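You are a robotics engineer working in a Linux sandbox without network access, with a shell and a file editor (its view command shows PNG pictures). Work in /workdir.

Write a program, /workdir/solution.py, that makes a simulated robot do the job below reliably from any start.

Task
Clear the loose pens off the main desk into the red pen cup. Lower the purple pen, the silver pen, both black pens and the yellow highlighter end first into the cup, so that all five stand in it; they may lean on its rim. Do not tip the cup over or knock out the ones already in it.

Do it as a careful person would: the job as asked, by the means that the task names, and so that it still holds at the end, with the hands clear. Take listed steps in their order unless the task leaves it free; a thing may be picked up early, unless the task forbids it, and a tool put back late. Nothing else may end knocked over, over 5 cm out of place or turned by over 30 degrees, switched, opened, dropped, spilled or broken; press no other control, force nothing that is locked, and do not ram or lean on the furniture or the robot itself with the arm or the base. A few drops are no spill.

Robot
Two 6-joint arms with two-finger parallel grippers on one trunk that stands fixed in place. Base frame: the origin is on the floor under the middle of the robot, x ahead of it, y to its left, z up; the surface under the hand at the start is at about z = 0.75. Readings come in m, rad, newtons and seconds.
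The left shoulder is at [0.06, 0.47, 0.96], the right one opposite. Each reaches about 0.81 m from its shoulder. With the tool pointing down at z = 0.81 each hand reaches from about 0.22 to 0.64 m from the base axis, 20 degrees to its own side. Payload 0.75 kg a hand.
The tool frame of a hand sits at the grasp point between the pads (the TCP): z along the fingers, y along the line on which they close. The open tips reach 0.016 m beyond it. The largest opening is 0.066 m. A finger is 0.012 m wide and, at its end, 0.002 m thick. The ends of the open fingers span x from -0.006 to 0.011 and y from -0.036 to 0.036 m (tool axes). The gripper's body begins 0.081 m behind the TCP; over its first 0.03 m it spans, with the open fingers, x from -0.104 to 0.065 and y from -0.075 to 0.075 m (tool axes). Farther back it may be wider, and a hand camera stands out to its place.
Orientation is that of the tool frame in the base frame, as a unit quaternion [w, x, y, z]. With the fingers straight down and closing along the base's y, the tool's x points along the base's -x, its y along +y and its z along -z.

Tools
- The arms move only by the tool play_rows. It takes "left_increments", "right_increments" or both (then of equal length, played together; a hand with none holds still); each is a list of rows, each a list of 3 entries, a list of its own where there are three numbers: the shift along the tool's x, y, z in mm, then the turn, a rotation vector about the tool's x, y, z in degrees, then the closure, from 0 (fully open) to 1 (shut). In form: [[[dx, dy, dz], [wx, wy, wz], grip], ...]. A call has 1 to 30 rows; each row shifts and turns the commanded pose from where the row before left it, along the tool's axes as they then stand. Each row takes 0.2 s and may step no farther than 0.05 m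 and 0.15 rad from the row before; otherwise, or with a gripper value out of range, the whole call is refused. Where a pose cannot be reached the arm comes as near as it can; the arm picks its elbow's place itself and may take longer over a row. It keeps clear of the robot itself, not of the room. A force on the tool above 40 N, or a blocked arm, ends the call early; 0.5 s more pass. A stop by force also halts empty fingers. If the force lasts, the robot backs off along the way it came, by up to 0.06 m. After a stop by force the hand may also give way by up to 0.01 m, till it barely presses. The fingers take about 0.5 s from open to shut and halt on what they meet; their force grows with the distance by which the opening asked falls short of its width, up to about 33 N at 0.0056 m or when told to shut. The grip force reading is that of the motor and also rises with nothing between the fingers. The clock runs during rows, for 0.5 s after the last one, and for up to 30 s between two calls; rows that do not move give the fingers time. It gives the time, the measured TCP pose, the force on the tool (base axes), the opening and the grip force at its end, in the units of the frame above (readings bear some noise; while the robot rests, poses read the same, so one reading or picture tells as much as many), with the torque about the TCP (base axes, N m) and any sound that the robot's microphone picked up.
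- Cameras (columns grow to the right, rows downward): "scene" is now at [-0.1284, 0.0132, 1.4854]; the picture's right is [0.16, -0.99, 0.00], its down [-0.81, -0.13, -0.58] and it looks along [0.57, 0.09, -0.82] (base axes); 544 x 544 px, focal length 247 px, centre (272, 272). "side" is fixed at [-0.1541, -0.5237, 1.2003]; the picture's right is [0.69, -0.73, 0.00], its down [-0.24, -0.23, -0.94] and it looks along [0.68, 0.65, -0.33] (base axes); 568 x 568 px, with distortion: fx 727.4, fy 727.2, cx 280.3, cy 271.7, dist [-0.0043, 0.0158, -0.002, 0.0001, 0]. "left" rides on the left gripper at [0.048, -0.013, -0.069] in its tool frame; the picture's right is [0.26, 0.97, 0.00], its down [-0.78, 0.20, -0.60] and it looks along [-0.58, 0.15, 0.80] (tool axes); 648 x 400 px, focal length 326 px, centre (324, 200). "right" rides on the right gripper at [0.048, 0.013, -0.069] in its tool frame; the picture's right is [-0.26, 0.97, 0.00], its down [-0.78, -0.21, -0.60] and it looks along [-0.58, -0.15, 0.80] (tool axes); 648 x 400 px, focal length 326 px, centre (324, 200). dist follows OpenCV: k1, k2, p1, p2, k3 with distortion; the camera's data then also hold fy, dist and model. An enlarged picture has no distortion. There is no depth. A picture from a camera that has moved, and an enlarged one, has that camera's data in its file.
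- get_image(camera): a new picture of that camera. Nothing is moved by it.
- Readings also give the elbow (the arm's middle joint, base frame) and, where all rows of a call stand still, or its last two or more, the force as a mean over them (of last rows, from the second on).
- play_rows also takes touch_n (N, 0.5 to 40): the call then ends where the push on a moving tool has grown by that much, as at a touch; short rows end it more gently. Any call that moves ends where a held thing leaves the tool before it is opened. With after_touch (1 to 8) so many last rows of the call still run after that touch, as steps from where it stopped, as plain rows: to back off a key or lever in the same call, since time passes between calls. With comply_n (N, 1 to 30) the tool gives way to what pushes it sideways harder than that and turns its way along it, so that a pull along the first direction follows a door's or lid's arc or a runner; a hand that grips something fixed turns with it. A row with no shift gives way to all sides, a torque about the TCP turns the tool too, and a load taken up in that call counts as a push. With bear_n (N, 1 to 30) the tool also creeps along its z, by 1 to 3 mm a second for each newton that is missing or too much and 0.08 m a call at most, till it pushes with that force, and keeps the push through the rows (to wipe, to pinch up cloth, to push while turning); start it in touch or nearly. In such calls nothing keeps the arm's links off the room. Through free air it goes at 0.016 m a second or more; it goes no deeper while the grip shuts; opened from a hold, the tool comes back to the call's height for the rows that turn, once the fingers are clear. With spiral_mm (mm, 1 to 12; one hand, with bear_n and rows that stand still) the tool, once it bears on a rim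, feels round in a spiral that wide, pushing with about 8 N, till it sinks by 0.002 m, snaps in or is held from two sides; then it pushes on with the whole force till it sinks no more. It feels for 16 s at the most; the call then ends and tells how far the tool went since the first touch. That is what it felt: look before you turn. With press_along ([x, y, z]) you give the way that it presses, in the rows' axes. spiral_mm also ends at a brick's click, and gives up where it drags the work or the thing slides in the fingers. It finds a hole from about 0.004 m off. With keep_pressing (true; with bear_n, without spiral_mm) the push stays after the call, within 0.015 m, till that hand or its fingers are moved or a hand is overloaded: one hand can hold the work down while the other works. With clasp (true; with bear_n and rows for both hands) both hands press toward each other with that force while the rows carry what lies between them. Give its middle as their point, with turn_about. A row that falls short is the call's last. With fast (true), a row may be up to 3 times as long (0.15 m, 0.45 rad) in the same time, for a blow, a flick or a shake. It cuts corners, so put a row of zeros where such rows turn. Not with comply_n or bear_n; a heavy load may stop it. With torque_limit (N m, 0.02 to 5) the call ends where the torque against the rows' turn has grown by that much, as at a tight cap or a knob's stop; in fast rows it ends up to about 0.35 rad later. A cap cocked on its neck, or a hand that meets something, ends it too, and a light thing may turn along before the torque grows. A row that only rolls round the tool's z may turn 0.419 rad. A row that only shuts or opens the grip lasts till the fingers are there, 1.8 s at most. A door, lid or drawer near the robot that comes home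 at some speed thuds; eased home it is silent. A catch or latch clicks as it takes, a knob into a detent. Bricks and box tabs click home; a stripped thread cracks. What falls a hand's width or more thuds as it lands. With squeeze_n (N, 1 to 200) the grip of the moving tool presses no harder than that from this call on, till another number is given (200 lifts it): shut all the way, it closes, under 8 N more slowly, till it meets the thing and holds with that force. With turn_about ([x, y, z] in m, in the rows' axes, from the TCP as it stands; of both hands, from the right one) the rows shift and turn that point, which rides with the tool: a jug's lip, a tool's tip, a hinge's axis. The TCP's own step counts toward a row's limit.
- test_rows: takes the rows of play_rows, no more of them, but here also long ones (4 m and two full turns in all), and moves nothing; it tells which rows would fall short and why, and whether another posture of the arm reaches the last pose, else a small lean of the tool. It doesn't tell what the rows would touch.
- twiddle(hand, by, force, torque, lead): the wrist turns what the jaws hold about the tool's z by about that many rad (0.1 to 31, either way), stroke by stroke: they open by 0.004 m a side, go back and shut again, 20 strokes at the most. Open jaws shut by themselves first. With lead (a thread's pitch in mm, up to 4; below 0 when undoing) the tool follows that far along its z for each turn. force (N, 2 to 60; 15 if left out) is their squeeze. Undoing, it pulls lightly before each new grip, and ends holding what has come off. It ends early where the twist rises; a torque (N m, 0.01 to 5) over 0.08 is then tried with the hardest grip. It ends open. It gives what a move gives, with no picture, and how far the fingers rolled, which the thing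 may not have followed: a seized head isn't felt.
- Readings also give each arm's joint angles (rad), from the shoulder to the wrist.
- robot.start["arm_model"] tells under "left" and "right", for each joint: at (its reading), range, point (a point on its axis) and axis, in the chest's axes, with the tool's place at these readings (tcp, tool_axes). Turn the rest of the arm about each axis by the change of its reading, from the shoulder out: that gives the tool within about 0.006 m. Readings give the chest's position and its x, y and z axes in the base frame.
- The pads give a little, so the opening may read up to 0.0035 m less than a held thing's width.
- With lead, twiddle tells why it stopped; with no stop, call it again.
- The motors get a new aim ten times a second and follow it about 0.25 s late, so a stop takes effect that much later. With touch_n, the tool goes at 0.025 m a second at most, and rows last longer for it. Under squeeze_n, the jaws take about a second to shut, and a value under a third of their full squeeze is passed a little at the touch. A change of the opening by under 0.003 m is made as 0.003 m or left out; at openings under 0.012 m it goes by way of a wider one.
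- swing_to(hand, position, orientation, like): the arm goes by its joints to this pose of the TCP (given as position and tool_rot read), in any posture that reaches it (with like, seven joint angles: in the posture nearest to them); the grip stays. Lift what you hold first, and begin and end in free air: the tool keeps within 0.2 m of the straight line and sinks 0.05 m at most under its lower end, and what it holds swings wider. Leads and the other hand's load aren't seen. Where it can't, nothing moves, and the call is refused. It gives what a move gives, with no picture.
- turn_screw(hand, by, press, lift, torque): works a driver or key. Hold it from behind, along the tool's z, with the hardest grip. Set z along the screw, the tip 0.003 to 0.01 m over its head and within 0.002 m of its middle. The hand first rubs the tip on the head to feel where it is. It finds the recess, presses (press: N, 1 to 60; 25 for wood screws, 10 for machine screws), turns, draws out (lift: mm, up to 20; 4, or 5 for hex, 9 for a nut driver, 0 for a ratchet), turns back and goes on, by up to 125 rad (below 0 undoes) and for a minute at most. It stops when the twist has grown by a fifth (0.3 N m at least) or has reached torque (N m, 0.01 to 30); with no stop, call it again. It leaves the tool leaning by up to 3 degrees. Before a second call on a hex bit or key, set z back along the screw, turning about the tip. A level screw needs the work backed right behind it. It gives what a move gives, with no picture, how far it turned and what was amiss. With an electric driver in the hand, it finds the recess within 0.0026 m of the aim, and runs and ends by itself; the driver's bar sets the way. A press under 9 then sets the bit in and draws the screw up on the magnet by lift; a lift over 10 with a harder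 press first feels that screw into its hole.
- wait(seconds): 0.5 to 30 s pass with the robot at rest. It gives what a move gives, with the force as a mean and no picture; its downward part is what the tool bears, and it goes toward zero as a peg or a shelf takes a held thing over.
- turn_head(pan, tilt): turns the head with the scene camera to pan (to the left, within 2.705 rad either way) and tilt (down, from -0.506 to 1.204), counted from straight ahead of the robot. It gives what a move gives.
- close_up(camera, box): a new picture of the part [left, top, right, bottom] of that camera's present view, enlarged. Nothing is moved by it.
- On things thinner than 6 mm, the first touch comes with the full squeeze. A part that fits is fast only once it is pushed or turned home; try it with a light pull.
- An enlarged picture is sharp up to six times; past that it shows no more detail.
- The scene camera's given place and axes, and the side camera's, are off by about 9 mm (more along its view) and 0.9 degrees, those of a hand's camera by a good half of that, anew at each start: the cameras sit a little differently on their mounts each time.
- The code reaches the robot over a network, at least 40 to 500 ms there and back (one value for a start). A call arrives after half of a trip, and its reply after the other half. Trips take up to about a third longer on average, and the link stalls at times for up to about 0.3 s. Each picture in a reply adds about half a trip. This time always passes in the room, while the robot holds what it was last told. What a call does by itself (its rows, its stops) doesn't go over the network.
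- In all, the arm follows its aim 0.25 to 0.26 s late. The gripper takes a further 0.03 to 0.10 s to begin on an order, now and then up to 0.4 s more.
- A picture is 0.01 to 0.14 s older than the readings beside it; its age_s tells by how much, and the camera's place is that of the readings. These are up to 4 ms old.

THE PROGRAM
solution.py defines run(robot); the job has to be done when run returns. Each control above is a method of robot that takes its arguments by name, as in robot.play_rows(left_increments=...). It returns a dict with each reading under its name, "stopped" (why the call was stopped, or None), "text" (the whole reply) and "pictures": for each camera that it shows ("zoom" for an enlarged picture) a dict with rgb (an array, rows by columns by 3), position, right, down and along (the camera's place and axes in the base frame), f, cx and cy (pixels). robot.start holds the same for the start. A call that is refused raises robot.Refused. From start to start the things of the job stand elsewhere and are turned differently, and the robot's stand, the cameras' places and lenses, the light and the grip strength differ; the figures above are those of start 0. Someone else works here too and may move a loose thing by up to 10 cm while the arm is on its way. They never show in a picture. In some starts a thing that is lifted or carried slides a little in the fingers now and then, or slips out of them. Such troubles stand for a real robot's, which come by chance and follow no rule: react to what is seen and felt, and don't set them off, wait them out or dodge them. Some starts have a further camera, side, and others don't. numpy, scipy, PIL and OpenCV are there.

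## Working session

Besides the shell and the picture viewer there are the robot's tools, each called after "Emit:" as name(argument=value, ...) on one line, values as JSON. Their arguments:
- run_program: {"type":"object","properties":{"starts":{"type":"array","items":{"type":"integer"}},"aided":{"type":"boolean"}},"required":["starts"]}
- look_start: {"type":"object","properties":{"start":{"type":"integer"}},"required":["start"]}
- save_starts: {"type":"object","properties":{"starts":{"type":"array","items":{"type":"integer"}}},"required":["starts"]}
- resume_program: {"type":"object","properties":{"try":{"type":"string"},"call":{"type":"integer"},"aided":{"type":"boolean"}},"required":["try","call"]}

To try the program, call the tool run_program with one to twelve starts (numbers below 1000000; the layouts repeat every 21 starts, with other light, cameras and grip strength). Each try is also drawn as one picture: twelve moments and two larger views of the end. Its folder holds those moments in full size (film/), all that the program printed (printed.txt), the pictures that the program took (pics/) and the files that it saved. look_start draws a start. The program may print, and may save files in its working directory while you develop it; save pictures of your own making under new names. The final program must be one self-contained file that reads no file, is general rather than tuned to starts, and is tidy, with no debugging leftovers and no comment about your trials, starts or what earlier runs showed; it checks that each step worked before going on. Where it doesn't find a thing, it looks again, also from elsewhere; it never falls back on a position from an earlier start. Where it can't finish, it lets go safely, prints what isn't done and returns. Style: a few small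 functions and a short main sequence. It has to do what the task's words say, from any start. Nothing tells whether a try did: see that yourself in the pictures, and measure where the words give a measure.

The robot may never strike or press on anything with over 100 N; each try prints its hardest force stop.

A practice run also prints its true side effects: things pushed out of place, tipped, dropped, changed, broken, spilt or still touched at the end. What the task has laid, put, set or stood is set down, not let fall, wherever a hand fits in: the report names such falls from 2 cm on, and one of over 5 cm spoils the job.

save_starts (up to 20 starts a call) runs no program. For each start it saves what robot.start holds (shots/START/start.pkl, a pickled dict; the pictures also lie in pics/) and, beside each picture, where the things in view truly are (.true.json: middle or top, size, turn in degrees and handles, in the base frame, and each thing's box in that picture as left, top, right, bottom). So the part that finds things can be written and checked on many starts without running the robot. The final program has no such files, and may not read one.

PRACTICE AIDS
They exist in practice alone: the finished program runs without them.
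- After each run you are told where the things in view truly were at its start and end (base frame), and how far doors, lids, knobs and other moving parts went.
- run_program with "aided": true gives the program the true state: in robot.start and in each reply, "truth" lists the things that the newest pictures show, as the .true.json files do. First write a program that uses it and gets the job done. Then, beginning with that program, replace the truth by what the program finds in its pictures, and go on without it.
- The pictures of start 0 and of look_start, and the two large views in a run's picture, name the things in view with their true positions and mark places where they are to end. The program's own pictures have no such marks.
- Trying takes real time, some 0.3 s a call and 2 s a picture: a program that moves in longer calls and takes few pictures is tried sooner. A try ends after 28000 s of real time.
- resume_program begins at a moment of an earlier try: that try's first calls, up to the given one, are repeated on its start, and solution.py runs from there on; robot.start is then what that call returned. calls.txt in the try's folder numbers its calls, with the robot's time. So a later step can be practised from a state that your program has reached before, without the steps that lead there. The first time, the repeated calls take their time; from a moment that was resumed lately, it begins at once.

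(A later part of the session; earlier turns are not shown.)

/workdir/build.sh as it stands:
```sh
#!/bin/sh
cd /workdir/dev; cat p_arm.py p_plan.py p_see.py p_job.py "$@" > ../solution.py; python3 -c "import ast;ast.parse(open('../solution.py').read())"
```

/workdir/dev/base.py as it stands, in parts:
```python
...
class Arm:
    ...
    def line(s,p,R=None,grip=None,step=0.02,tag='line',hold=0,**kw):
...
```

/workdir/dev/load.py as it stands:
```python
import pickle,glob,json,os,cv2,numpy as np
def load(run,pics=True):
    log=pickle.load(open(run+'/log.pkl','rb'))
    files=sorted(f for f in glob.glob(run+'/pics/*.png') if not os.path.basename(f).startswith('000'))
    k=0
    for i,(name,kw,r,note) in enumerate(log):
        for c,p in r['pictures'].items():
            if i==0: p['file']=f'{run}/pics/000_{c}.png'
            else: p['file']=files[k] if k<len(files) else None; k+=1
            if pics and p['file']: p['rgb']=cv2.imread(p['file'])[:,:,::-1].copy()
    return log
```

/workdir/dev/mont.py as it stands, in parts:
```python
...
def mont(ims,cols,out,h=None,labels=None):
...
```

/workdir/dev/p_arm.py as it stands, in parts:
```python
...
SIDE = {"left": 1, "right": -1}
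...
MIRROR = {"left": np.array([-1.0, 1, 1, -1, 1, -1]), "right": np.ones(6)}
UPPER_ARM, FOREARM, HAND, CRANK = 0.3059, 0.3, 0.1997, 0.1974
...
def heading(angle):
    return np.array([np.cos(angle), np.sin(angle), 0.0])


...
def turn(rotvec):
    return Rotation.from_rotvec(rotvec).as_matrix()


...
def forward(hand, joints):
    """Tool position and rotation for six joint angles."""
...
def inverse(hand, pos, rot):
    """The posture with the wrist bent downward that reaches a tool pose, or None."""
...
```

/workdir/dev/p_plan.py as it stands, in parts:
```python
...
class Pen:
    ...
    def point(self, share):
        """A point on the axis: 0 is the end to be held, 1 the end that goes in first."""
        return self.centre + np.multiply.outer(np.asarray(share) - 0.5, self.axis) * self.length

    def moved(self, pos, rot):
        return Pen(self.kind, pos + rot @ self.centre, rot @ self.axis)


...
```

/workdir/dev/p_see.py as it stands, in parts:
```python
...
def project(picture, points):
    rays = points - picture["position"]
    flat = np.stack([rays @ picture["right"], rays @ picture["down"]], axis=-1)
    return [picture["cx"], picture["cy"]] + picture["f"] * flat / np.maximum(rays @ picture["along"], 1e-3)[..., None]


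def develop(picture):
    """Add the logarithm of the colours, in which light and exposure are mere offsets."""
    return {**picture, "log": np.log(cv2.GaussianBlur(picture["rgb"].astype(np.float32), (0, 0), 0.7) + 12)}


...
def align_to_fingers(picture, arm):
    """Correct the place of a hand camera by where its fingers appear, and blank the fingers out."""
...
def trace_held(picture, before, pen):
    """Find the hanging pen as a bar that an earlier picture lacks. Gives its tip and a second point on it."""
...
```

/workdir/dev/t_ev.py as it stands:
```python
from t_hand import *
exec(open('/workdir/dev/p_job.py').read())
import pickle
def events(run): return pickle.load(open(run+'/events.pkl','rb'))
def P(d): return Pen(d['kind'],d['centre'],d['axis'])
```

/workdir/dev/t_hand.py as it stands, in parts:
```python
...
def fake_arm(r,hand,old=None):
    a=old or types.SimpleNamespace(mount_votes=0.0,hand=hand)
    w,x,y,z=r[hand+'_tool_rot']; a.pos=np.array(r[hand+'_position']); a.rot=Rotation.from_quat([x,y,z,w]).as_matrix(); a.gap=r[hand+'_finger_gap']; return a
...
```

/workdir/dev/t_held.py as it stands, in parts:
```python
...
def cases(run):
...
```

```bash
cd /workdir/dev; cat > t_h3.py <<'E'
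from t_held import *
ims=[]
for s,sel in((4,(2,3)),(2,(3,)),(7,(2,3)),(6,(0,1,9,10,11)),(16,(2,6))):
    C=cases(f'../runs/010_start{s}')
    for k in sel:
        c=C[k]; e=c['held'].moved(c['arm']['pos'],c['arm']['rot'])
        for n,(pic,b) in enumerate(zip(c['pics'],c['before'])):
            im=pic['rgb'][:,:,::-1].copy()
            try:
                tr=trace_held(pic,b,e); uv=project(pic,np.array(tr)).astype(int); cv2.line(im,tuple(uv[0]),tuple(uv[1]),(0,255,0),1)
            except Trouble as x: print(x)
            for u in project(pic,e.point([0,1])).astype(int): cv2.circle(im,tuple(u),3,(255,0,0),1)
            ims.append(im[:400,72:472] if n==0 else im[:,124:524])
mont(ims,6,'../v/a.png',320)
E
python3 t_h3.py
```

```text
(no output)
```

View /workdir/v/a.png

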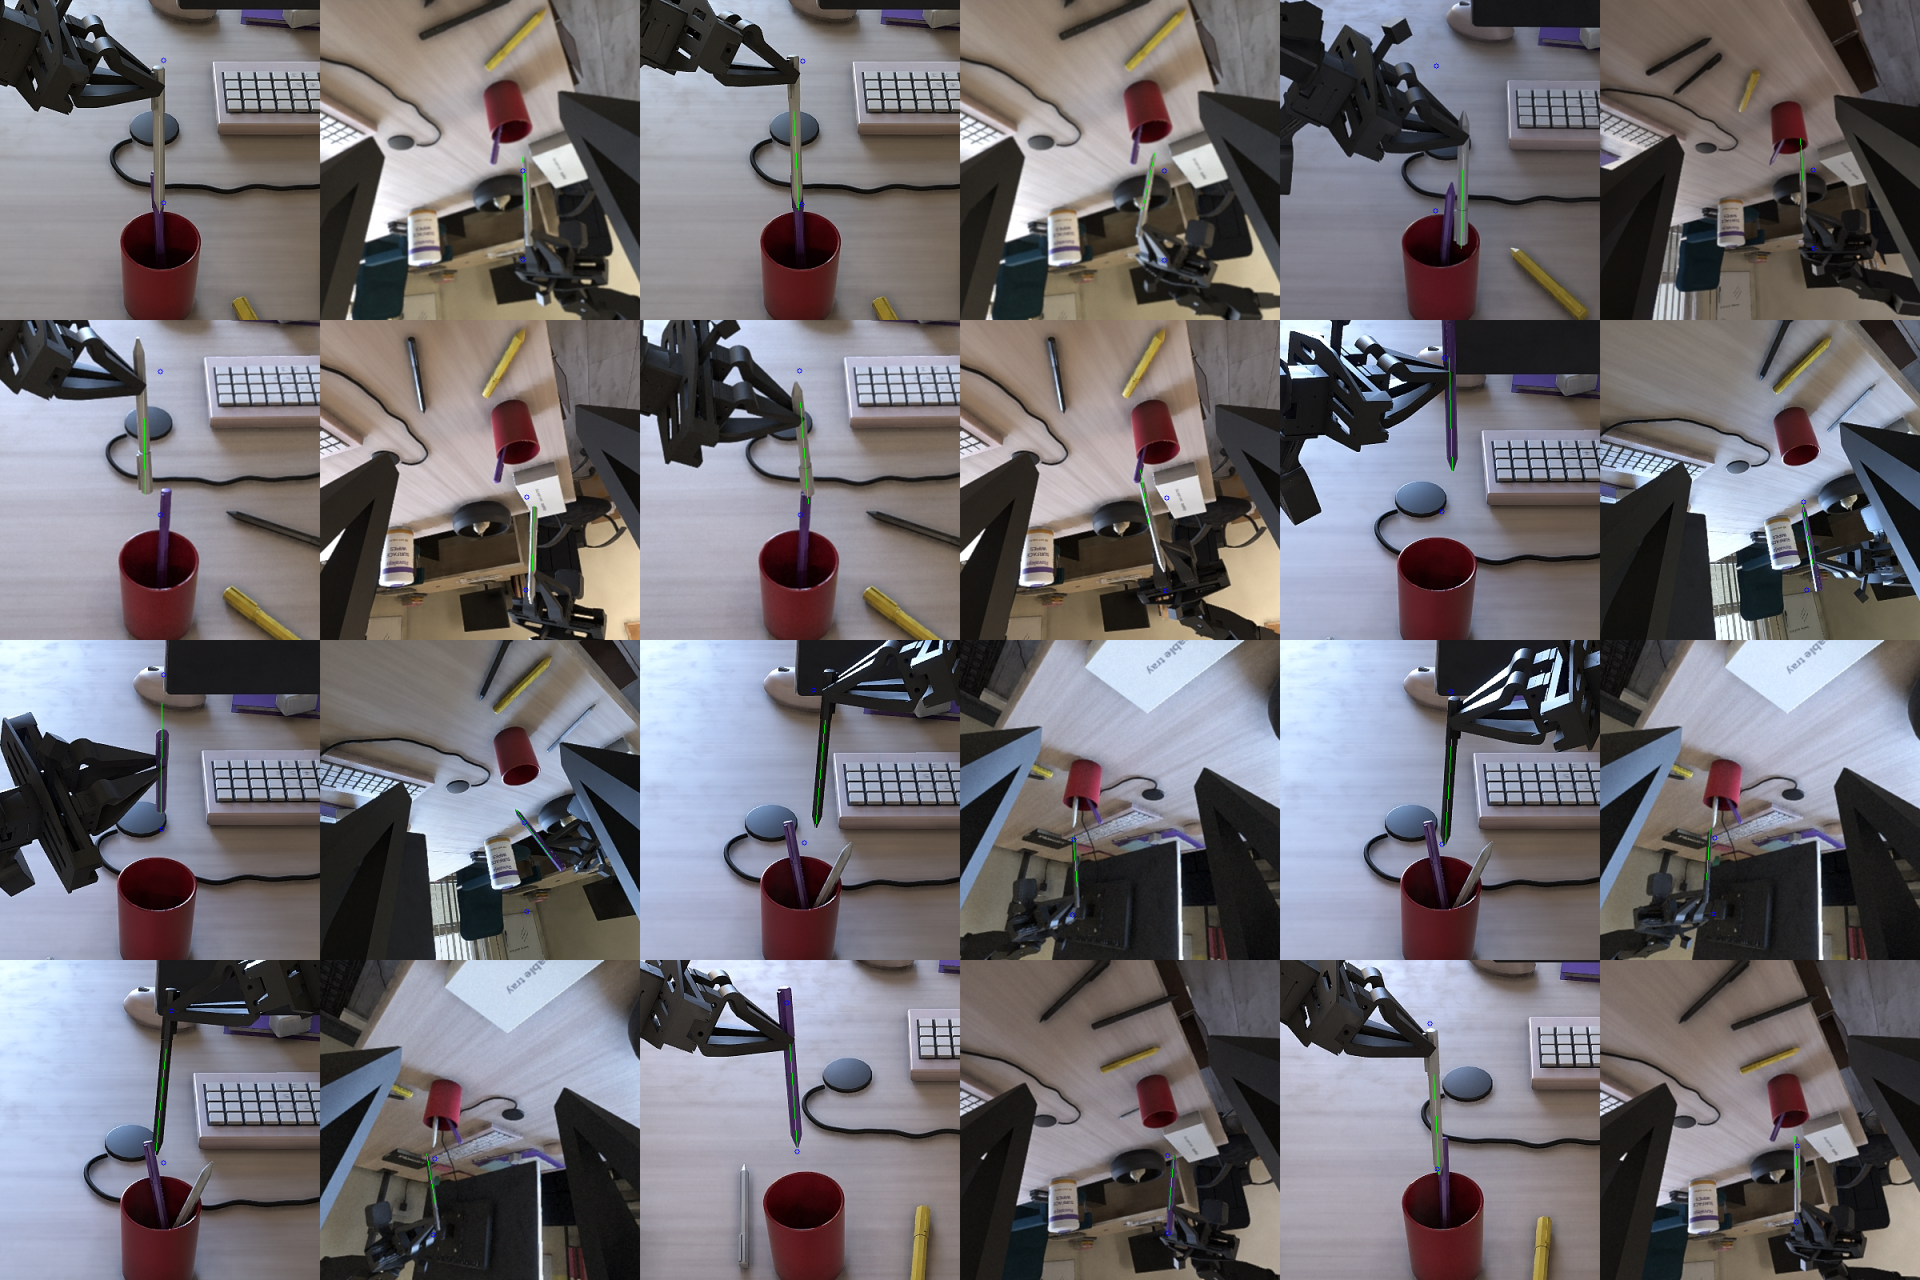

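```bash
cd /workdir/dev; cat > t_fric.py <<'E'
from t_hand import *
def lags(run):
    log=load(run,False); cmd={}; out={'left':[],'right':[]}; prev={}
    def pose(r,h):
        w,x,y,z=r[h+'_tool_rot']; return np.array(r[h+'_position']),Rotation.from_quat([x,y,z,w]).as_matrix()
    for h in SIDE: cmd[h]=pose(log[0][2],h); prev[h]=np.delete(log[0][2][h+'_joint angles'],2)
    for i,(name,kw,r,n) in enumerate(log):
        if name=='swing_to':
            h=kw['hand']; w,x,y,z=kw['orientation']; cmd[h]=np.array(kw['position']),Rotation.from_quat([x,y,z,w]).as_matrix(); prev[h]=np.delete(r[h+'_joint angles'],2); continue
        if name!='play_rows': continue
        h='left' if 'left_increments' in kw else 'right'; q=np.delete(r[h+'_joint angles'],2); q0=prev[h]; prev[h]=q
        if r['stopped']: cmd[h]=pose(r,h); continue
        if 'bear_n' in kw: cmd[h]=None
        if cmd[h] is None: continue
        p,R=cmd[h]; qs=[]
        for s,w,g in kw[h+'_increments']:
            p=p+R@np.array(s)/1000; R=R@turn(np.radians(w)); qs.append(inverse(h,p,R))
        cmd[h]=p,R
        if len(qs)<5 or any(a is None for a in qs[-4:]): continue
        out[h].append(np.r_[q,q-qs[-1],qs[-1]-qs[-4],q-q0,i])
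    return {h:np.array(v) for h,v in out.items()}
def basis(h,q):
    outward = heading(q[0] * MIRROR[h][0]); rot=forward(h,q)[1]
    lever = FOREARM * np.sin(q[1] + q[2]) + 0.1 * rot[:, 2] @ outward
    return lever + UPPER_ARM * np.sin(q[1] + CRANK),lever
if __name__=='__main__':
  for run in sys.argv[1:]:
    for h,D in lags(run).items():
        if len(D)<12: continue
        B=np.array([basis(h,q) for q in D[:,:6]]); s=''
        for j in range(6):
            m=(np.abs(D[:,12+j])>0.004)&(np.sign(D[:,12+j])==np.sign(D[:,18+j])); sg=np.sign(D[m,12+j]); b=B[m,j-1] if j in(1,2) else np.ones(m.sum())
            A=np.c_[b,-sg*np.abs(b)]; c=np.linalg.lstsq(A,D[m,6+j],rcond=None)[0]
            s+=f' | {c[0]*1e3:5.1f} {c[1]*1e3:5.1f} ±{(A@c-D[m,6+j]).std()*1e3:3.1f}'
        print(run[-10:],h[0],len(D),s)
E
python3 t_fric.py ../runs/009_* ../runs/007_* ../runs/006_* ../runs/008*
```

```text
009_start2 l 30  |   0.9   0.9 ±1.2 |  38.4  26.9 ±2.4 |  18.5  18.5 ±5.2 |   4.4   3.8 ±3.0 |   2.9   0.7 ±5.1 |  -2.4   0.3 ±3.4
009_start4 l 35  |   2.3   3.2 ±2.2 |  52.0  38.0 ±4.2 |  14.8  27.0 ±5.9 |  -2.4   1.7 ±3.6 |   4.4   0.1 ±5.4 |   0.5   2.5 ±4.2
009_start7 l 28  |   1.7   1.7 ±1.8 |  35.0  24.6 ±3.0 |  21.6  31.8 ±3.5 |  -1.5   2.5 ±4.9 |  -0.8   4.4 ±4.7 |   2.1   3.9 ±5.7
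009_start9 l 28  |  -0.6   2.8 ±1.5 |  36.2  21.8 ±2.6 |   6.8  24.0 ±4.8 |   2.5   4.2 ±6.2 |   2.4   4.3 ±4.8 |  -3.4   1.3 ±5.6
007_start0 l 28  |   0.0   0.0 ±nan |  -5.3   5.3 ±6.1 |  21.5  27.5 ±4.8 |   2.3   5.7 ±4.5 |   5.6   5.6 ±5.4 |  -4.1   7.5 ±5.8
007_start0 r 41  |   0.0   0.0 ±nan |  -8.3   8.3 ±10.3 |  13.0  19.8 ±7.7 |   4.7   8.3 ±4.1 |   5.1   5.1 ±5.9 |   1.7  15.3 ±2.8
007_start3 l 31  |   0.0   0.0 ±nan |  17.5  32.7 ±4.9 |  15.2  13.3 ±6.2 |   7.3   5.2 ±5.5 |   0.8   0.8 ±3.5 |  -5.7   5.7 ±8.7
007_start3 r 50  |   0.0   0.0 ±nan |  -8.9   8.9 ±7.3 |  19.7  18.7 ±4.7 |   6.0   7.7 ±8.5 |   6.6   6.6 ±3.6 |  -4.5  10.3 ±6.9
numpy/_core/_methods.py:222: RuntimeWarning: Degrees of freedom <= 0 for slice
  ret = _var(a, axis=axis, dtype=dtype, out=out, ddof=ddof,
numpy/_core/_methods.py:180: RuntimeWarning: invalid value encountered in divide
  arrmean = um.true_divide(arrmean, div, out=arrmean,
numpy/_core/_methods.py:214: RuntimeWarning: invalid value encountered in scalar divide
  ret = ret.dtype.type(ret / rcount)
```

```bash
cd /workdir/dev; cat > t_lying.py <<'E'
from t_ev import *
def lying(run,kinds=None):
    log=load(run); arms={}; out=[]; k=0
    for name,n0,n1,args,err,res in events(run):
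        if name!='trace_pen': continue
        pen=P(args[1]); i=n0-1; hand=log[i][1]['camera']
        last=[l[2] for l in log[:i] if 'left_position' in l[2]][-1]
        a=arms[hand]=fake_arm(last,hand,arms.get(hand))
        pic=align_to_fingers(develop(log[i][2]['pictures'][hand]),a)
        if kinds is None or pen.kind in kinds: out.append(dict(tag=f"{run.split('start')[1]}:{sum(bool(l[2]['pictures']) for l in log[1:i])}",pic=pic,pen=pen,slack=args[2],found=P(res[1]),score=res[0],gap=a.gap,pos=a.pos,rot=a.rot))
    return out
if __name__=='__main__':
    C=[c for r in sys.argv[1:] for c in lying(r)]
    pickle.dump(C,open('/tmp/lying.pkl','wb')); print(len(C),[c['tag'] for c in C if c['pen'].kind=='silver'])
E
python3 t_lying.py ../runs/010_* ../runs/009_start9; cat > t_l2.py <<'E'
from t_ev import *
C=[c for c in pickle.load(open('/tmp/lying.pkl','rb')) if c['pen'].kind=='silver']
ims=[]
for c in C:
    im=c['pic']['rgb'][:,:,::-1].copy(); u=project(c['pic'],c['found'].point([0,1])).astype(int); cv2.circle(im,tuple(u[0]),3,(0,255,0),1)
    im=im[:280,214:434].copy(); cv2.putText(im,f"{c['tag']} {c['score']:.2f}",(2,272),0,0.6,(0,255,255),2); ims.append(im)
mont(ims,11,'../v/a.png',230)
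E
python3 t_l2.py
```

```text
167 ['16:41', '16:42', '16:43', '16:50', '16:51', '16:52', '16:69', '16:70', '16:71', '16:72', '16:73', '16:80', '16:81', '16:88', '16:89', '16:96', '16:97', '16:98', '16:99', '2:25', '2:26', '2:27', '2:36', '2:37', '2:44', '2:45', '2:52', '2:53', '2:60', '2:61', '2:68', '2:69', '2:76', '2:77', '4:22', '4:23', '4:24', '4:25', '4:40', '4:41', '4:42', '4:43', '4:58', '4:59', '4:60', '4:75', '4:76', '4:77', '4:78', '4:85', '4:86', '4:87', '4:88', '6:41', '6:42', '6:43', '6:44', '6:45', '7:23', '7:24', '7:25', '7:40', '7:41', '7:42', '7:43', '9:40', '9:41', '9:42', '9:43', '9:44', '9:51', '9:52', '9:53', '9:54', '9:49', '9:50', '9:51', '9:58', '9:59', '9:60', '9:67', '9:68', '9:69']
```

View /workdir/v/a.png

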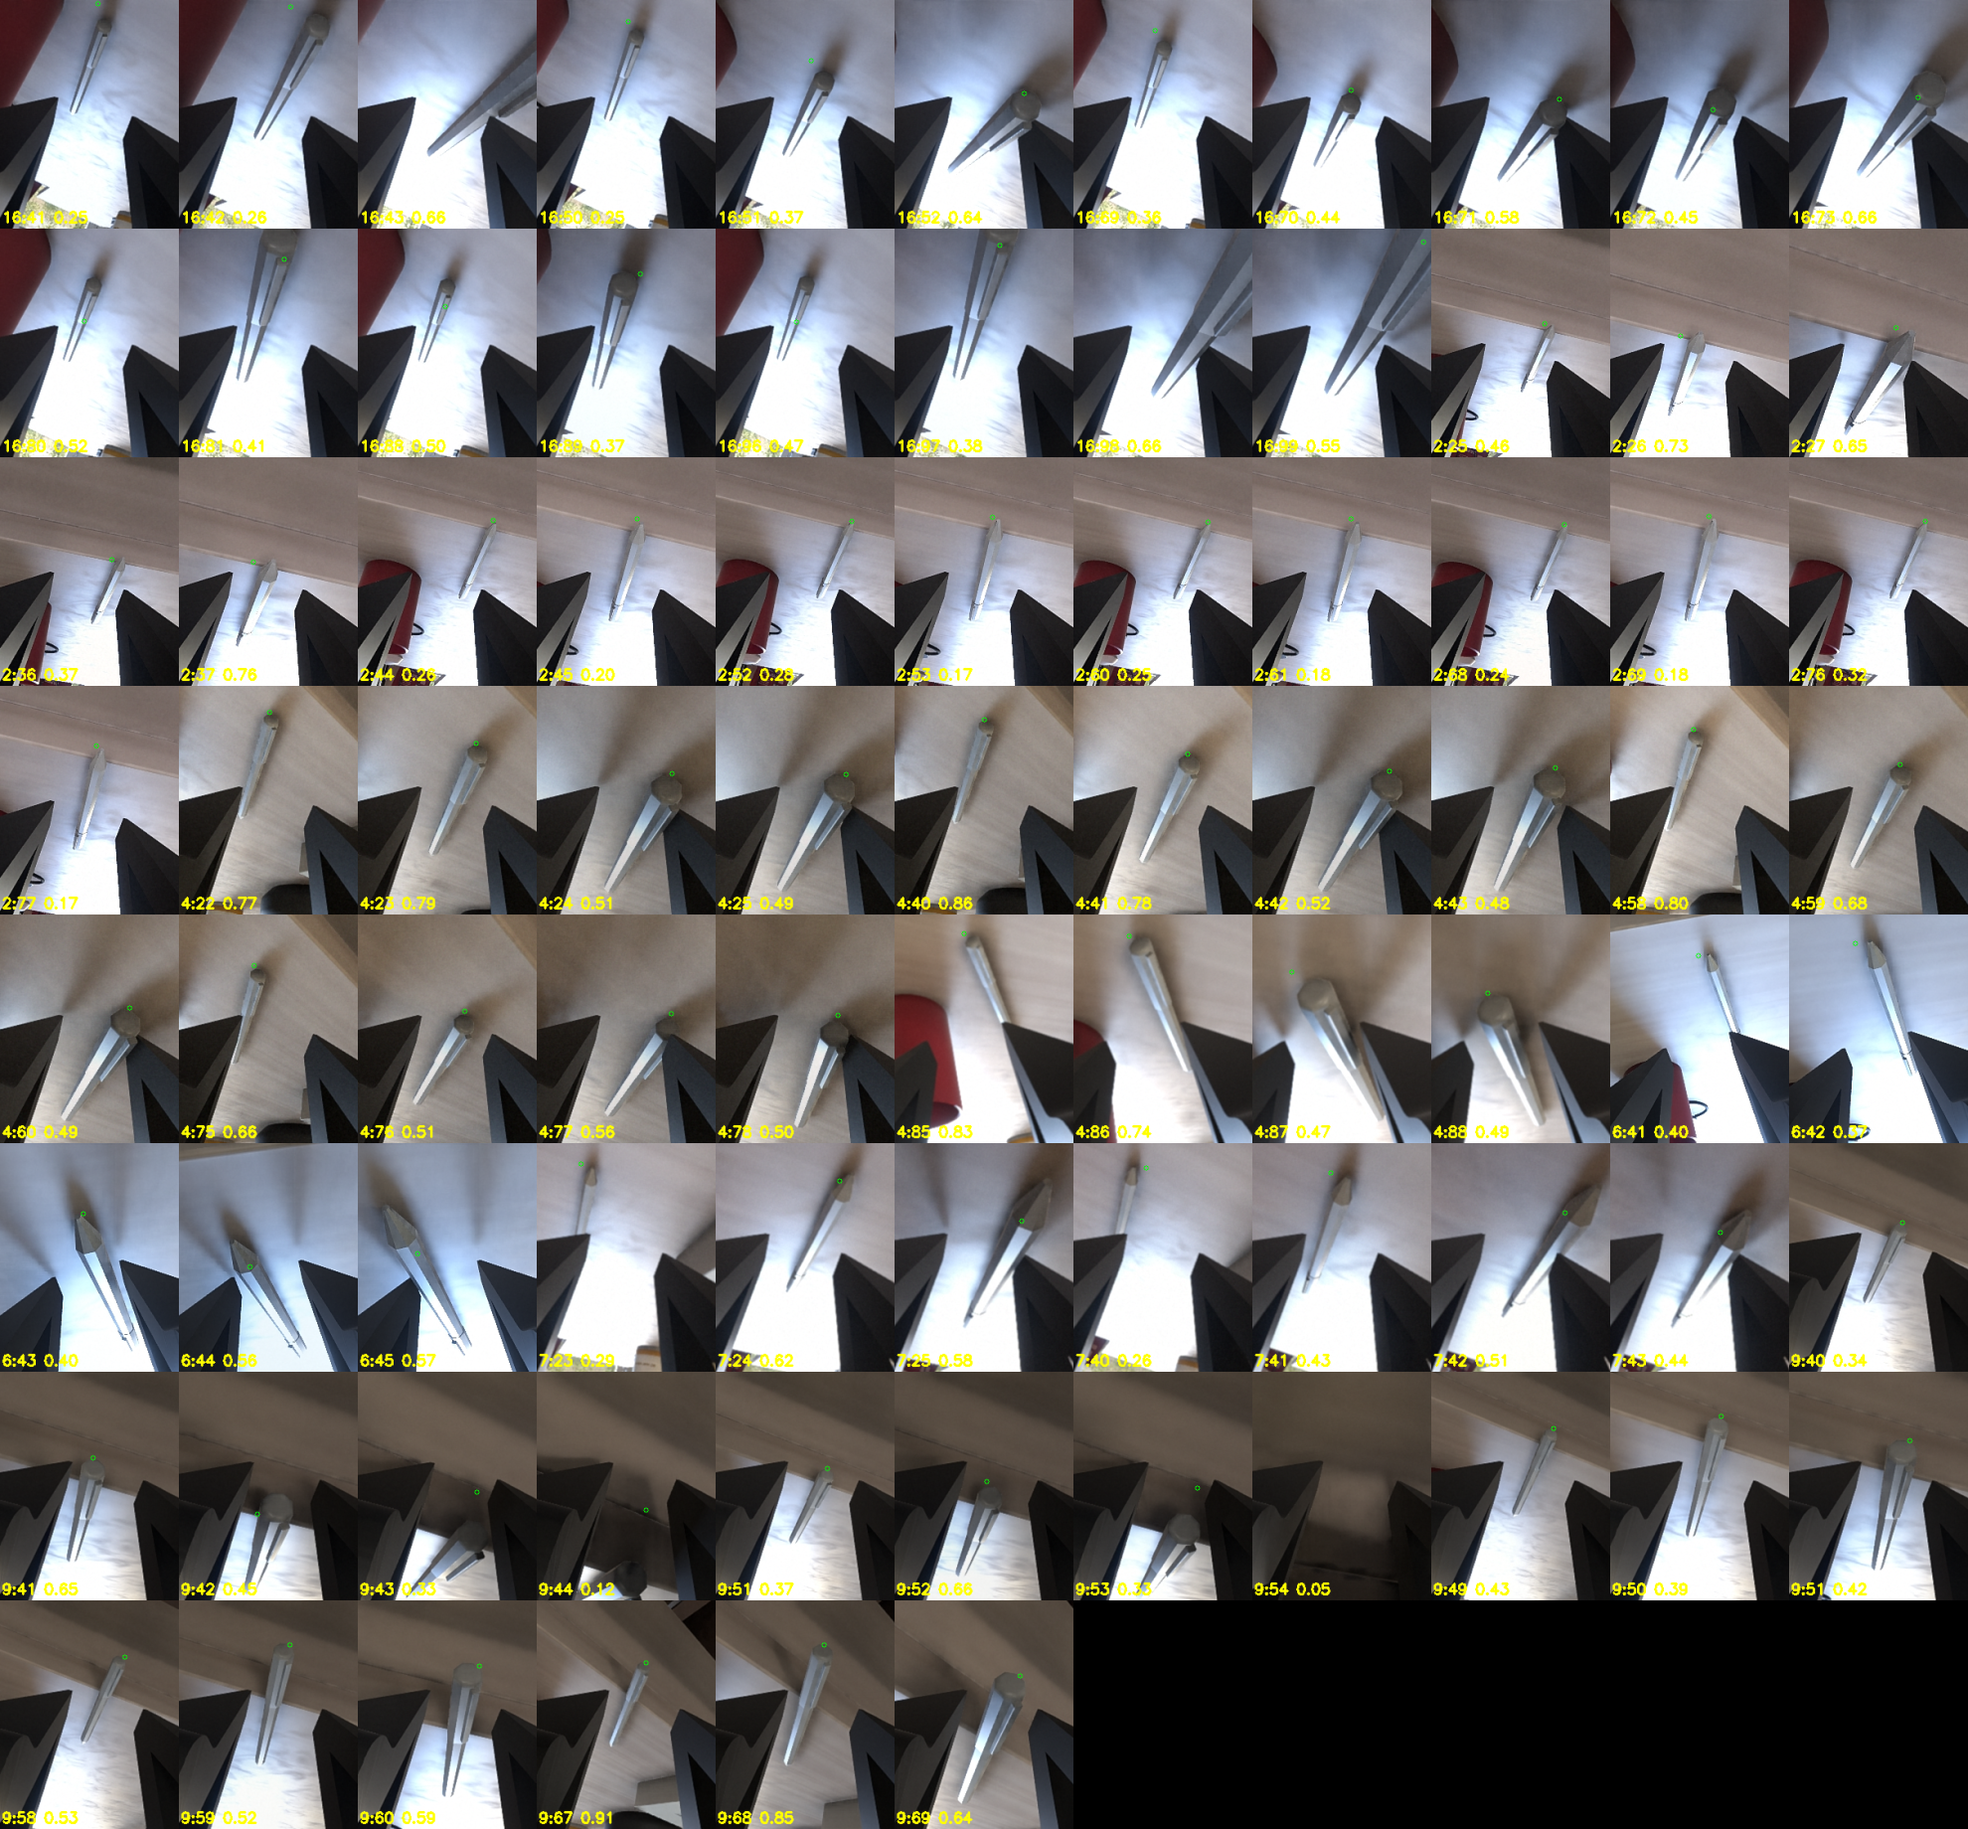

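```bash
cd /workdir/dev; ls; wc -l *.py; cat build.sh; cat p_arm.py
```

```text
base.py
calls.py
d_truth.py
geo.py
kin.py
layouts.py
load.py
logger.py
mont.py
moves.py
p_aided.py
p_arm.py
p_job.py
p_plan.py
p_see.py
short.sh
t_cup.py
t_ev.py
t_finger.py
t_finger2.py
t_fric.py
t_h3.py
t_hand.py
t_hand2.py
t_held.py
t_inv.py
t_l2.py
t_lay.py
t_lying.py
t_plan.py
t_surv0.py
t_sw.py
tags.py
   40 base.py
   12 calls.py
   44 d_truth.py
    7 geo.py
   36 kin.py
   11 layouts.py
   11 load.py
   68 logger.py
   14 mont.py
   12 moves.py
  147 p_aided.py
  186 p_arm.py
  107 p_job.py
  143 p_plan.py
  187 p_see.py
   14 t_cup.py
    5 t_ev.py
   28 t_finger.py
   36 t_finger2.py
   35 t_fric.py
   14 t_h3.py
   31 t_hand.py
   23 t_hand2.py
   26 t_held.py
   27 t_inv.py
    7 t_l2.py
   14 t_lay.py
   14 t_lying.py
   29 t_plan.py
   11 t_surv0.py
   16 t_sw.py
   14 tags.py
 1369 total
"""Lower the loose pens on the desk, one by one and end first, into the red cup."""
from dataclasses import dataclass, replace
from itertools import product

import cv2
import numpy as np
from scipy import ndimage, optimize
from scipy.spatial.transform import Rotation

# The job. Lengths are in metres and angles in radians.
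ORDER = ["purple", "silver", "black", "black", "yellow"]
PEN_SIZE = {"purple": (0.14, 0.009), "silver": (0.14, 0.009), "black": (0.14, 0.009), "yellow": (0.12, 0.013)}
DESK = 0.75
CUP_RADIUS, CUP_HEIGHT, CUP_FLOOR = 0.0375, 0.09, 0.003
SAFE_HEIGHT = DESK + 0.17

# The robot.
AHEAD, LEFT, UP = np.eye(3)
SIDE = {"left": 1, "right": -1}
SHOULDER = {"left": np.array([0.06, 0.47, 0.96]), "right": np.array([0.06, -0.47, 0.96])}
MIRROR = {"left": np.array([-1.0, 1, 1, -1, 1, -1]), "right": np.ones(6)}
UPPER_ARM, FOREARM, HAND, CRANK = 0.3059, 0.3, 0.1997, 0.1974
JOINT_MIN = np.array([-3.0, -1.75, 0.40, -3.0, -1.78, -3.0])
JOINT_MAX = np.array([3.0, 1.19, 3.05, 3.0, 2.14, 3.0])
MAX_OPENING = 0.066
FINGERTIP = np.array([0.008, 0.0, 0.016])
# One finger, from its tip back: near x, far x, thickness and z, in the tool frame.
FINGER = np.array([[-0.004, 0.008, 0.002, 0.016], [-0.009, 0.011, 0.008, 0.003], [-0.012, 0.013, 0.014, -0.01],
                   [-0.015, 0.015, 0.018, -0.02], [-0.02, 0.02, 0.023, -0.035], [-0.028, 0.028, 0.027, -0.052]])


class Trouble(Exception):
    """A step did not work out as planned."""


# ---------------------------------------------------------------- geometry

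def unit(v):
    return np.asarray(v, float) / np.linalg.norm(v)


def heading(angle):
    return np.array([np.cos(angle), np.sin(angle), 0.0])


def bearing(v):
    return np.arctan2(v[1], v[0])


def turn(rotvec):
    return Rotation.from_rotvec(rotvec).as_matrix()


def turn_y(a):
    return np.array([[np.cos(a), 0, np.sin(a)], [0, 1, 0], [-np.sin(a), 0, np.cos(a)]])


def turn_z(a):
    return np.array([[np.cos(a), -np.sin(a), 0], [np.sin(a), np.cos(a), 0], [0, 0, 1]])


def frame(first, second):
    """Right-handed axes: one exactly along first, the next as near to second as can be."""
    third = unit(np.cross(first, second))
    return np.column_stack([first, np.cross(third, first), third])


def fingers_down(direction, tilt, roll=0.0):
    """Tool rotation that straddles a level direction, with the fingertips leading along it by tilt."""
    return turn(direction * roll) @ turn_z(bearing(direction)) @ turn_y(np.pi - tilt)


def forward(hand, joints):
    """Tool position and rotation for six joint angles."""
    a = joints * MIRROR[hand]
    elbow = SHOULDER[hand] + (turn_z(a[0]) @ turn_y(a[1] + CRANK))[:, 2] * UPPER_ARM
    forearm = turn_z(a[0]) @ turn_y(a[1] + a[2])
    rot = forearm @ turn_z(a[3]) @ turn_y(a[4]) @ turn_z(a[5])
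    return elbow + forearm[:, 2] * FOREARM + rot[:, 2] * HAND, rot


def inverse(hand, pos, rot):
    """The posture with the wrist bent downward that reaches a tool pose, or None."""
    wrist = pos - rot[:, 2] * HAND - SHOULDER[hand]
    cos_bend = (wrist @ wrist - UPPER_ARM ** 2 - FOREARM ** 2) / (2 * UPPER_ARM * FOREARM)
    if abs(cos_bend) >= 1:
        return None
    bend = np.arccos(cos_bend)
    pitch = (np.arctan2(np.hypot(*wrist[:2]), wrist[2])
             - np.arctan2(FOREARM * np.sin(bend), UPPER_ARM + FOREARM * cos_bend))
    m = (turn_z(bearing(wrist)) @ turn_y(pitch + bend)).T @ rot
    joints = MIRROR[hand] * [bearing(wrist), pitch - CRANK, bend + CRANK, np.arctan2(m[1, 2], m[0, 2]),
                             np.arccos(np.clip(m[2, 2], -1, 1)), np.arctan2(m[2, 1], -m[2, 0])]
    return joints if np.all(joints > JOINT_MIN) and np.all(joints < JOINT_MAX) else None


# ---------------------------------------------------------------- moving

class Arm:
    """One arm, moved in absolute poses, with the sag and friction of its soft joints offset."""

    def __init__(self, robot, hand):
        self.robot, self.hand = robot, hand
        self.closure = 0.0
        self.mount_votes = 0.0
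        self._read(robot.start)
        self.command = self.pos, self.rot

    def _read(self, reply):
        w, x, y, z = reply[self.hand + "_tool_rot"]
        self.pos = np.array(reply[self.hand + "_position"])
        self.rot = Rotation.from_quat([x, y, z, w]).as_matrix()
        self.joints = np.delete(reply[self.hand + "_joint angles"], 2)
        self.gap = reply[self.hand + "_finger_gap"]
        if reply.get("stopped"):
            self.command = self.pos, self.rot
            raise Trouble(reply["stopped"])

    def _aim(self, joints, step):
        """The command that brings the joints to these angles while they move by step."""
        outward = heading(joints[0] * MIRROR[self.hand][0])
        lever = FOREARM * np.sin(joints[1] + joints[2]) + 0.1 * forward(self.hand, joints)[1][:, 2] @ outward
        reach = lever + UPPER_ARM * np.sin(joints[1] + CRANK)
        sag = np.array([0, 0.05 * reach, 0.016 * lever, 0, 0, 0])
        friction = np.array([0.003, 0.038 * abs(reach), 0.025 * abs(lever), 0.003, 0.004, 0.004])
        return joints - sag + friction * np.clip(step / 0.002, -1, 1)

    def _play(self, rows, **options):
        for first in range(0, len(rows), 30):
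            self._read(self.robot.play_rows(**{self.hand + "_increments": rows[first:first + 30]}, **options))

    def _rows_to(self, aim):
        pos, rot = forward(self.hand, aim)
        shift = self.command[1].T @ (pos - self.command[0])
        spin = Rotation.from_matrix(self.command[1].T @ rot).as_rotvec()
        parts = int(max(np.linalg.norm(shift) / 0.048, np.linalg.norm(spin) / 0.145)) + 1
        self.command = pos, rot
        return [[(turn(-spin * k / parts) @ shift * 1000 / parts).tolist(),
                 np.degrees(spin / parts).tolist(), self.closure] for k in range(parts)]

    def _still(self, count):
        return [[[0, 0, 0], [0, 0, 0], self.closure]] * count

    def _follow(self, path):
        if any(joints is None for joints in path) or np.abs(np.diff(path, axis=0)).max() > 1.0:
            raise Trouble("out of reach")
        steps = np.diff(path, axis=0) * (len(path) - 1)
        aims = [self._aim(joints, step) for joints, step in zip(path, [steps[0], *steps])]
        self._play([row for aim in aims for row in self._rows_to(aim)] + self._still(2))

    def move(self, pos, rot=None, step=0.02):
        """Go to a pose along a straight line, by about step a row."""
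        spin = np.zeros(3) if rot is None else Rotation.from_matrix(self.rot.T @ rot).as_rotvec()
        count = int(max(np.linalg.norm(pos - self.pos) / step, np.linalg.norm(spin) / 0.1)) + 1
        self._follow([self.joints] + [inverse(self.hand, self.pos + (pos - self.pos) * s, self.rot @ turn(spin * s))
                                      for s in np.arange(1, count + 1) / count])

    def swing(self, pos, rot, tip=FINGERTIP):
        """Go to a pose by turning the joints evenly, raised wherever the tip would dip on the way."""
        goal = inverse(self.hand, pos, rot)
        if goal is None:
            raise Trouble("out of reach")
        floor = min(SAFE_HEIGHT, (pos + rot @ tip)[2])
        count = int(max(np.linalg.norm(goal - self.joints) / 0.13, np.linalg.norm(pos - self.pos) / 0.03)) + 1
        path = [self.joints]
        for joints in np.linspace(self.joints, goal, count + 1)[1:]:
            pos, rot = forward(self.hand, joints)
            raised = inverse(self.hand, pos + UP * max(0, floor - (pos + rot @ tip)[2]), rot)
            path.append(joints if raised is None else raised)
        self._follow(path)

    def press(self, distance, force):
        """Creep down until the tool bears on something with that force."""
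        before = self.pos
        self._play(self._still(min(int(distance / 0.0032) + 3, 30)), bear_n=force,
                   press_along=(self.command[1].T @ -UP).tolist())
        self.command = self.command[0] + UP * (self.pos - before)[2], self.command[1]

    def grip(self, opening):
        self.closure = float(1 - opening / MAX_OPENING)
        self._play(self._still(3))

    def look(self):
        return develop(self.robot.get_image(camera=self.hand)["pictures"][self.hand])

cat: build.sh: No such file or directory
```

```bash
cd /workdir/dev; cat p_plan.py
```

```text
# ---------------------------------------------------------------- planning

STUBS = {"purple": (0.021, 0.033, 0.045), "silver": (0.021, 0.033, 0.045), "black": (0.021, 0.033, 0.045),
         "yellow": (0.018, 0.028)}
FINGER_ROOM = 0.017
HOVER = 0.12
CARRY_HEIGHT = DESK + 0.19
STANDBY = 0.155


@dataclass
class Pen:
    kind: str
    centre: np.ndarray
    axis: np.ndarray

    @property
    def length(self):
        return PEN_SIZE[self.kind][0]

    @property
    def width(self):
        return PEN_SIZE[self.kind][1]

    def point(self, share):
        """A point on the axis: 0 is the end to be held, 1 the end that goes in first."""
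        return self.centre + np.multiply.outer(np.asarray(share) - 0.5, self.axis) * self.length

    def moved(self, pos, rot):
        return Pen(self.kind, pos + rot @ self.centre, rot @ self.axis)


@dataclass
class Scene:
    cup: np.ndarray
    pens: list
    clutter: np.ndarray
    pictures: dict = None


@dataclass
class Grasp:
    hand: str
    pen: Pen
    stub: float
    tilt: float
    roll: float

    def pose(self, back=0.0):
        """The tool pose with the fingertips on the desk astride the pen, or back from there with its end in view."""
        rot = fingers_down(self.pen.axis, self.tilt, self.roll)
        spot = self.pen.point(self.stub / self.pen.length) - UP * self.pen.width / 2
        return spot - rot @ (FINGERTIP + [-self.stub * (back / HOVER) ** 2, 0, back]), rot

    def overhead(self, back=0.0):
        pos, rot = self.pose(back)
        return pos + UP * (CARRY_HEIGHT - pos[2]), rot

    def held(self):
        """The pen in the tool frame."""
        pos, rot = self.pose()
        return self.pen.moved(-rot.T @ pos, rot.T)


def hand_outline(opening):
    """Points on the fingers, their rail and the camera mounts, in the tool frame."""
    fingers = [(x, side * (opening / 2 + thick), z) for *xs, thick, z in FINGER for x in xs for side in (-1, 1)]
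    rail = list(product((-0.02, 0.02), np.linspace(-0.075, 0.075, 7), [-0.075]))
    mounts = [(x, y, z) for y in (-0.026, 0.026) for x, z in
              ((0.04, -0.07), (0.065, -0.07), (0.065, -0.095), (-0.06, -0.09), (-0.104, -0.09), (-0.13, -0.12))]
    return np.array(fingers + rail + mounts)


def crowding(points, spots, radius, height, margin):
    """By how much the points come closer than margin to upright columns that stand on the spots."""
    if not len(spots):
        return 0.0
    out = np.linalg.norm(points[:, None, :2] - np.asarray(spots)[:, :2], axis=2).min(axis=1) - radius
    over = points[:, 2] - DESK - height
    clearance = np.where((out > 0) & (over > 0), np.hypot(out, over), np.maximum(out, over))
    return max(0.0, margin - clearance.min())


def awkwardness(hand, poses):
    """A cost that grows toward the limits of the arm; infinite if it cannot pass through the poses."""
    path = [inverse(hand, pos, rot) for pos, rot in poses]
    if any(joints is None for joints in path) or np.abs(np.diff(path, axis=0)).max() > 1.5:
        return np.inf
    room = np.minimum(path - JOINT_MIN, JOINT_MAX - path).min(axis=0)
    straight_wrist = np.maximum(0.45 - np.array(path)[:, 4], 0).max()
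    return 8 * np.maximum([0, 0.1, 0.25, 0.9, 0.2, 0.3] - room, 0).sum() + 8 * straight_wrist


def plan_insertion(hand, held, foot):
    """Cost and tool rotation for standing a held pen on foot, its top leaning away from the robot."""
    options = []
    for angle, lean in product(np.radians([55, 65, 75, 85, 95]), np.radians([12, 6, 0, -8])):
        down = -UP * np.cos(lean) - AHEAD * np.sin(lean)
        rot = frame(down, heading(-SIDE[hand] * angle)) @ frame(held.axis, UP).T
        poses = [(foot + UP * rise - rot @ held.point(1), rot) for rise in (STANDBY + 0.015, 0.07, -0.015)]
        cost = awkwardness(hand, poses) + 2 * abs(angle - np.radians(75)) - 8 * (lean - np.radians(12))
        options.append((cost, rot))
    return min(options, key=lambda option: option[0])


def grasp_cost(grasp, scene):
    pos, rot = grasp.pose()
    poses = [grasp.overhead(HOVER), grasp.pose(HOVER), grasp.pose(0.05), grasp.pose(-0.015), grasp.overhead()]
    cost = awkwardness(grasp.hand, poses)
    if cost == np.inf:
        return cost
    outline = hand_outline(grasp.pen.width + FINGER_ROOM) @ rot.T
    points = np.vstack([outline + grasp.pose(back)[0] for back in (0, 0.02, 0.045, 0.08)]
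                       + [outline + pos + 0.04 * UP, hand_outline(0.055) @ rot.T + grasp.pose(HOVER)[0]])
    others = [p for pen in scene.pens if np.any(pen.centre != grasp.pen.centre) for p in pen.point(np.linspace(0, 1, 30))]
    return (cost + 4 * abs(grasp.tilt - np.radians(30)) + 60 * grasp.roll ** 2 + 100 * grasp.stub
            + 3 * np.linalg.norm(pos - SHOULDER[grasp.hand])
            + 400 * crowding(points, [scene.cup], CUP_RADIUS, CUP_HEIGHT, 0.02)
            + 200 * crowding(points, [scene.cup + 0.015 * AHEAD], 0.048, 0.135, 0.015)
            + 300 * crowding(points, scene.clutter, 0, 0.045, 0.015)
            + 300 * crowding(points, others, 0.006, 0.011, 0.005))


def plan_grasp(pens, scene):
    """The pen, the hand, the place on the pen and the lean of the fingers that leave the most room."""
    options = []
    for pen, hand, way, tilt in product(pens, SIDE, (1, -1), np.radians([10, 20, 30, 38])):
        grasps = [Grasp(hand, replace(pen, axis=way * pen.axis), stub, tilt, roll)
                  for stub in STUBS[pen.kind] for roll in np.radians([0, -7, 7, -13, 13])]
        insertion = plan_insertion(hand, grasps[0].held(), scene.cup)[0]
        options += [(grasp_cost(grasp, scene) + insertion / 2, grasp) for grasp in grasps]
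    cost, grasp = min(options, key=lambda option: option[0])
    if cost == np.inf:
        raise Trouble("neither hand reaches it")
    return grasp


def park_pose(hand, target):
    """Out of the head camera's way, with the hand's own camera on the target."""
    pos = np.array([0.38, 0.34 * SIDE[hand], DESK + 0.29])
    return pos, fingers_down(heading(bearing(target - pos)), np.radians(24))
```

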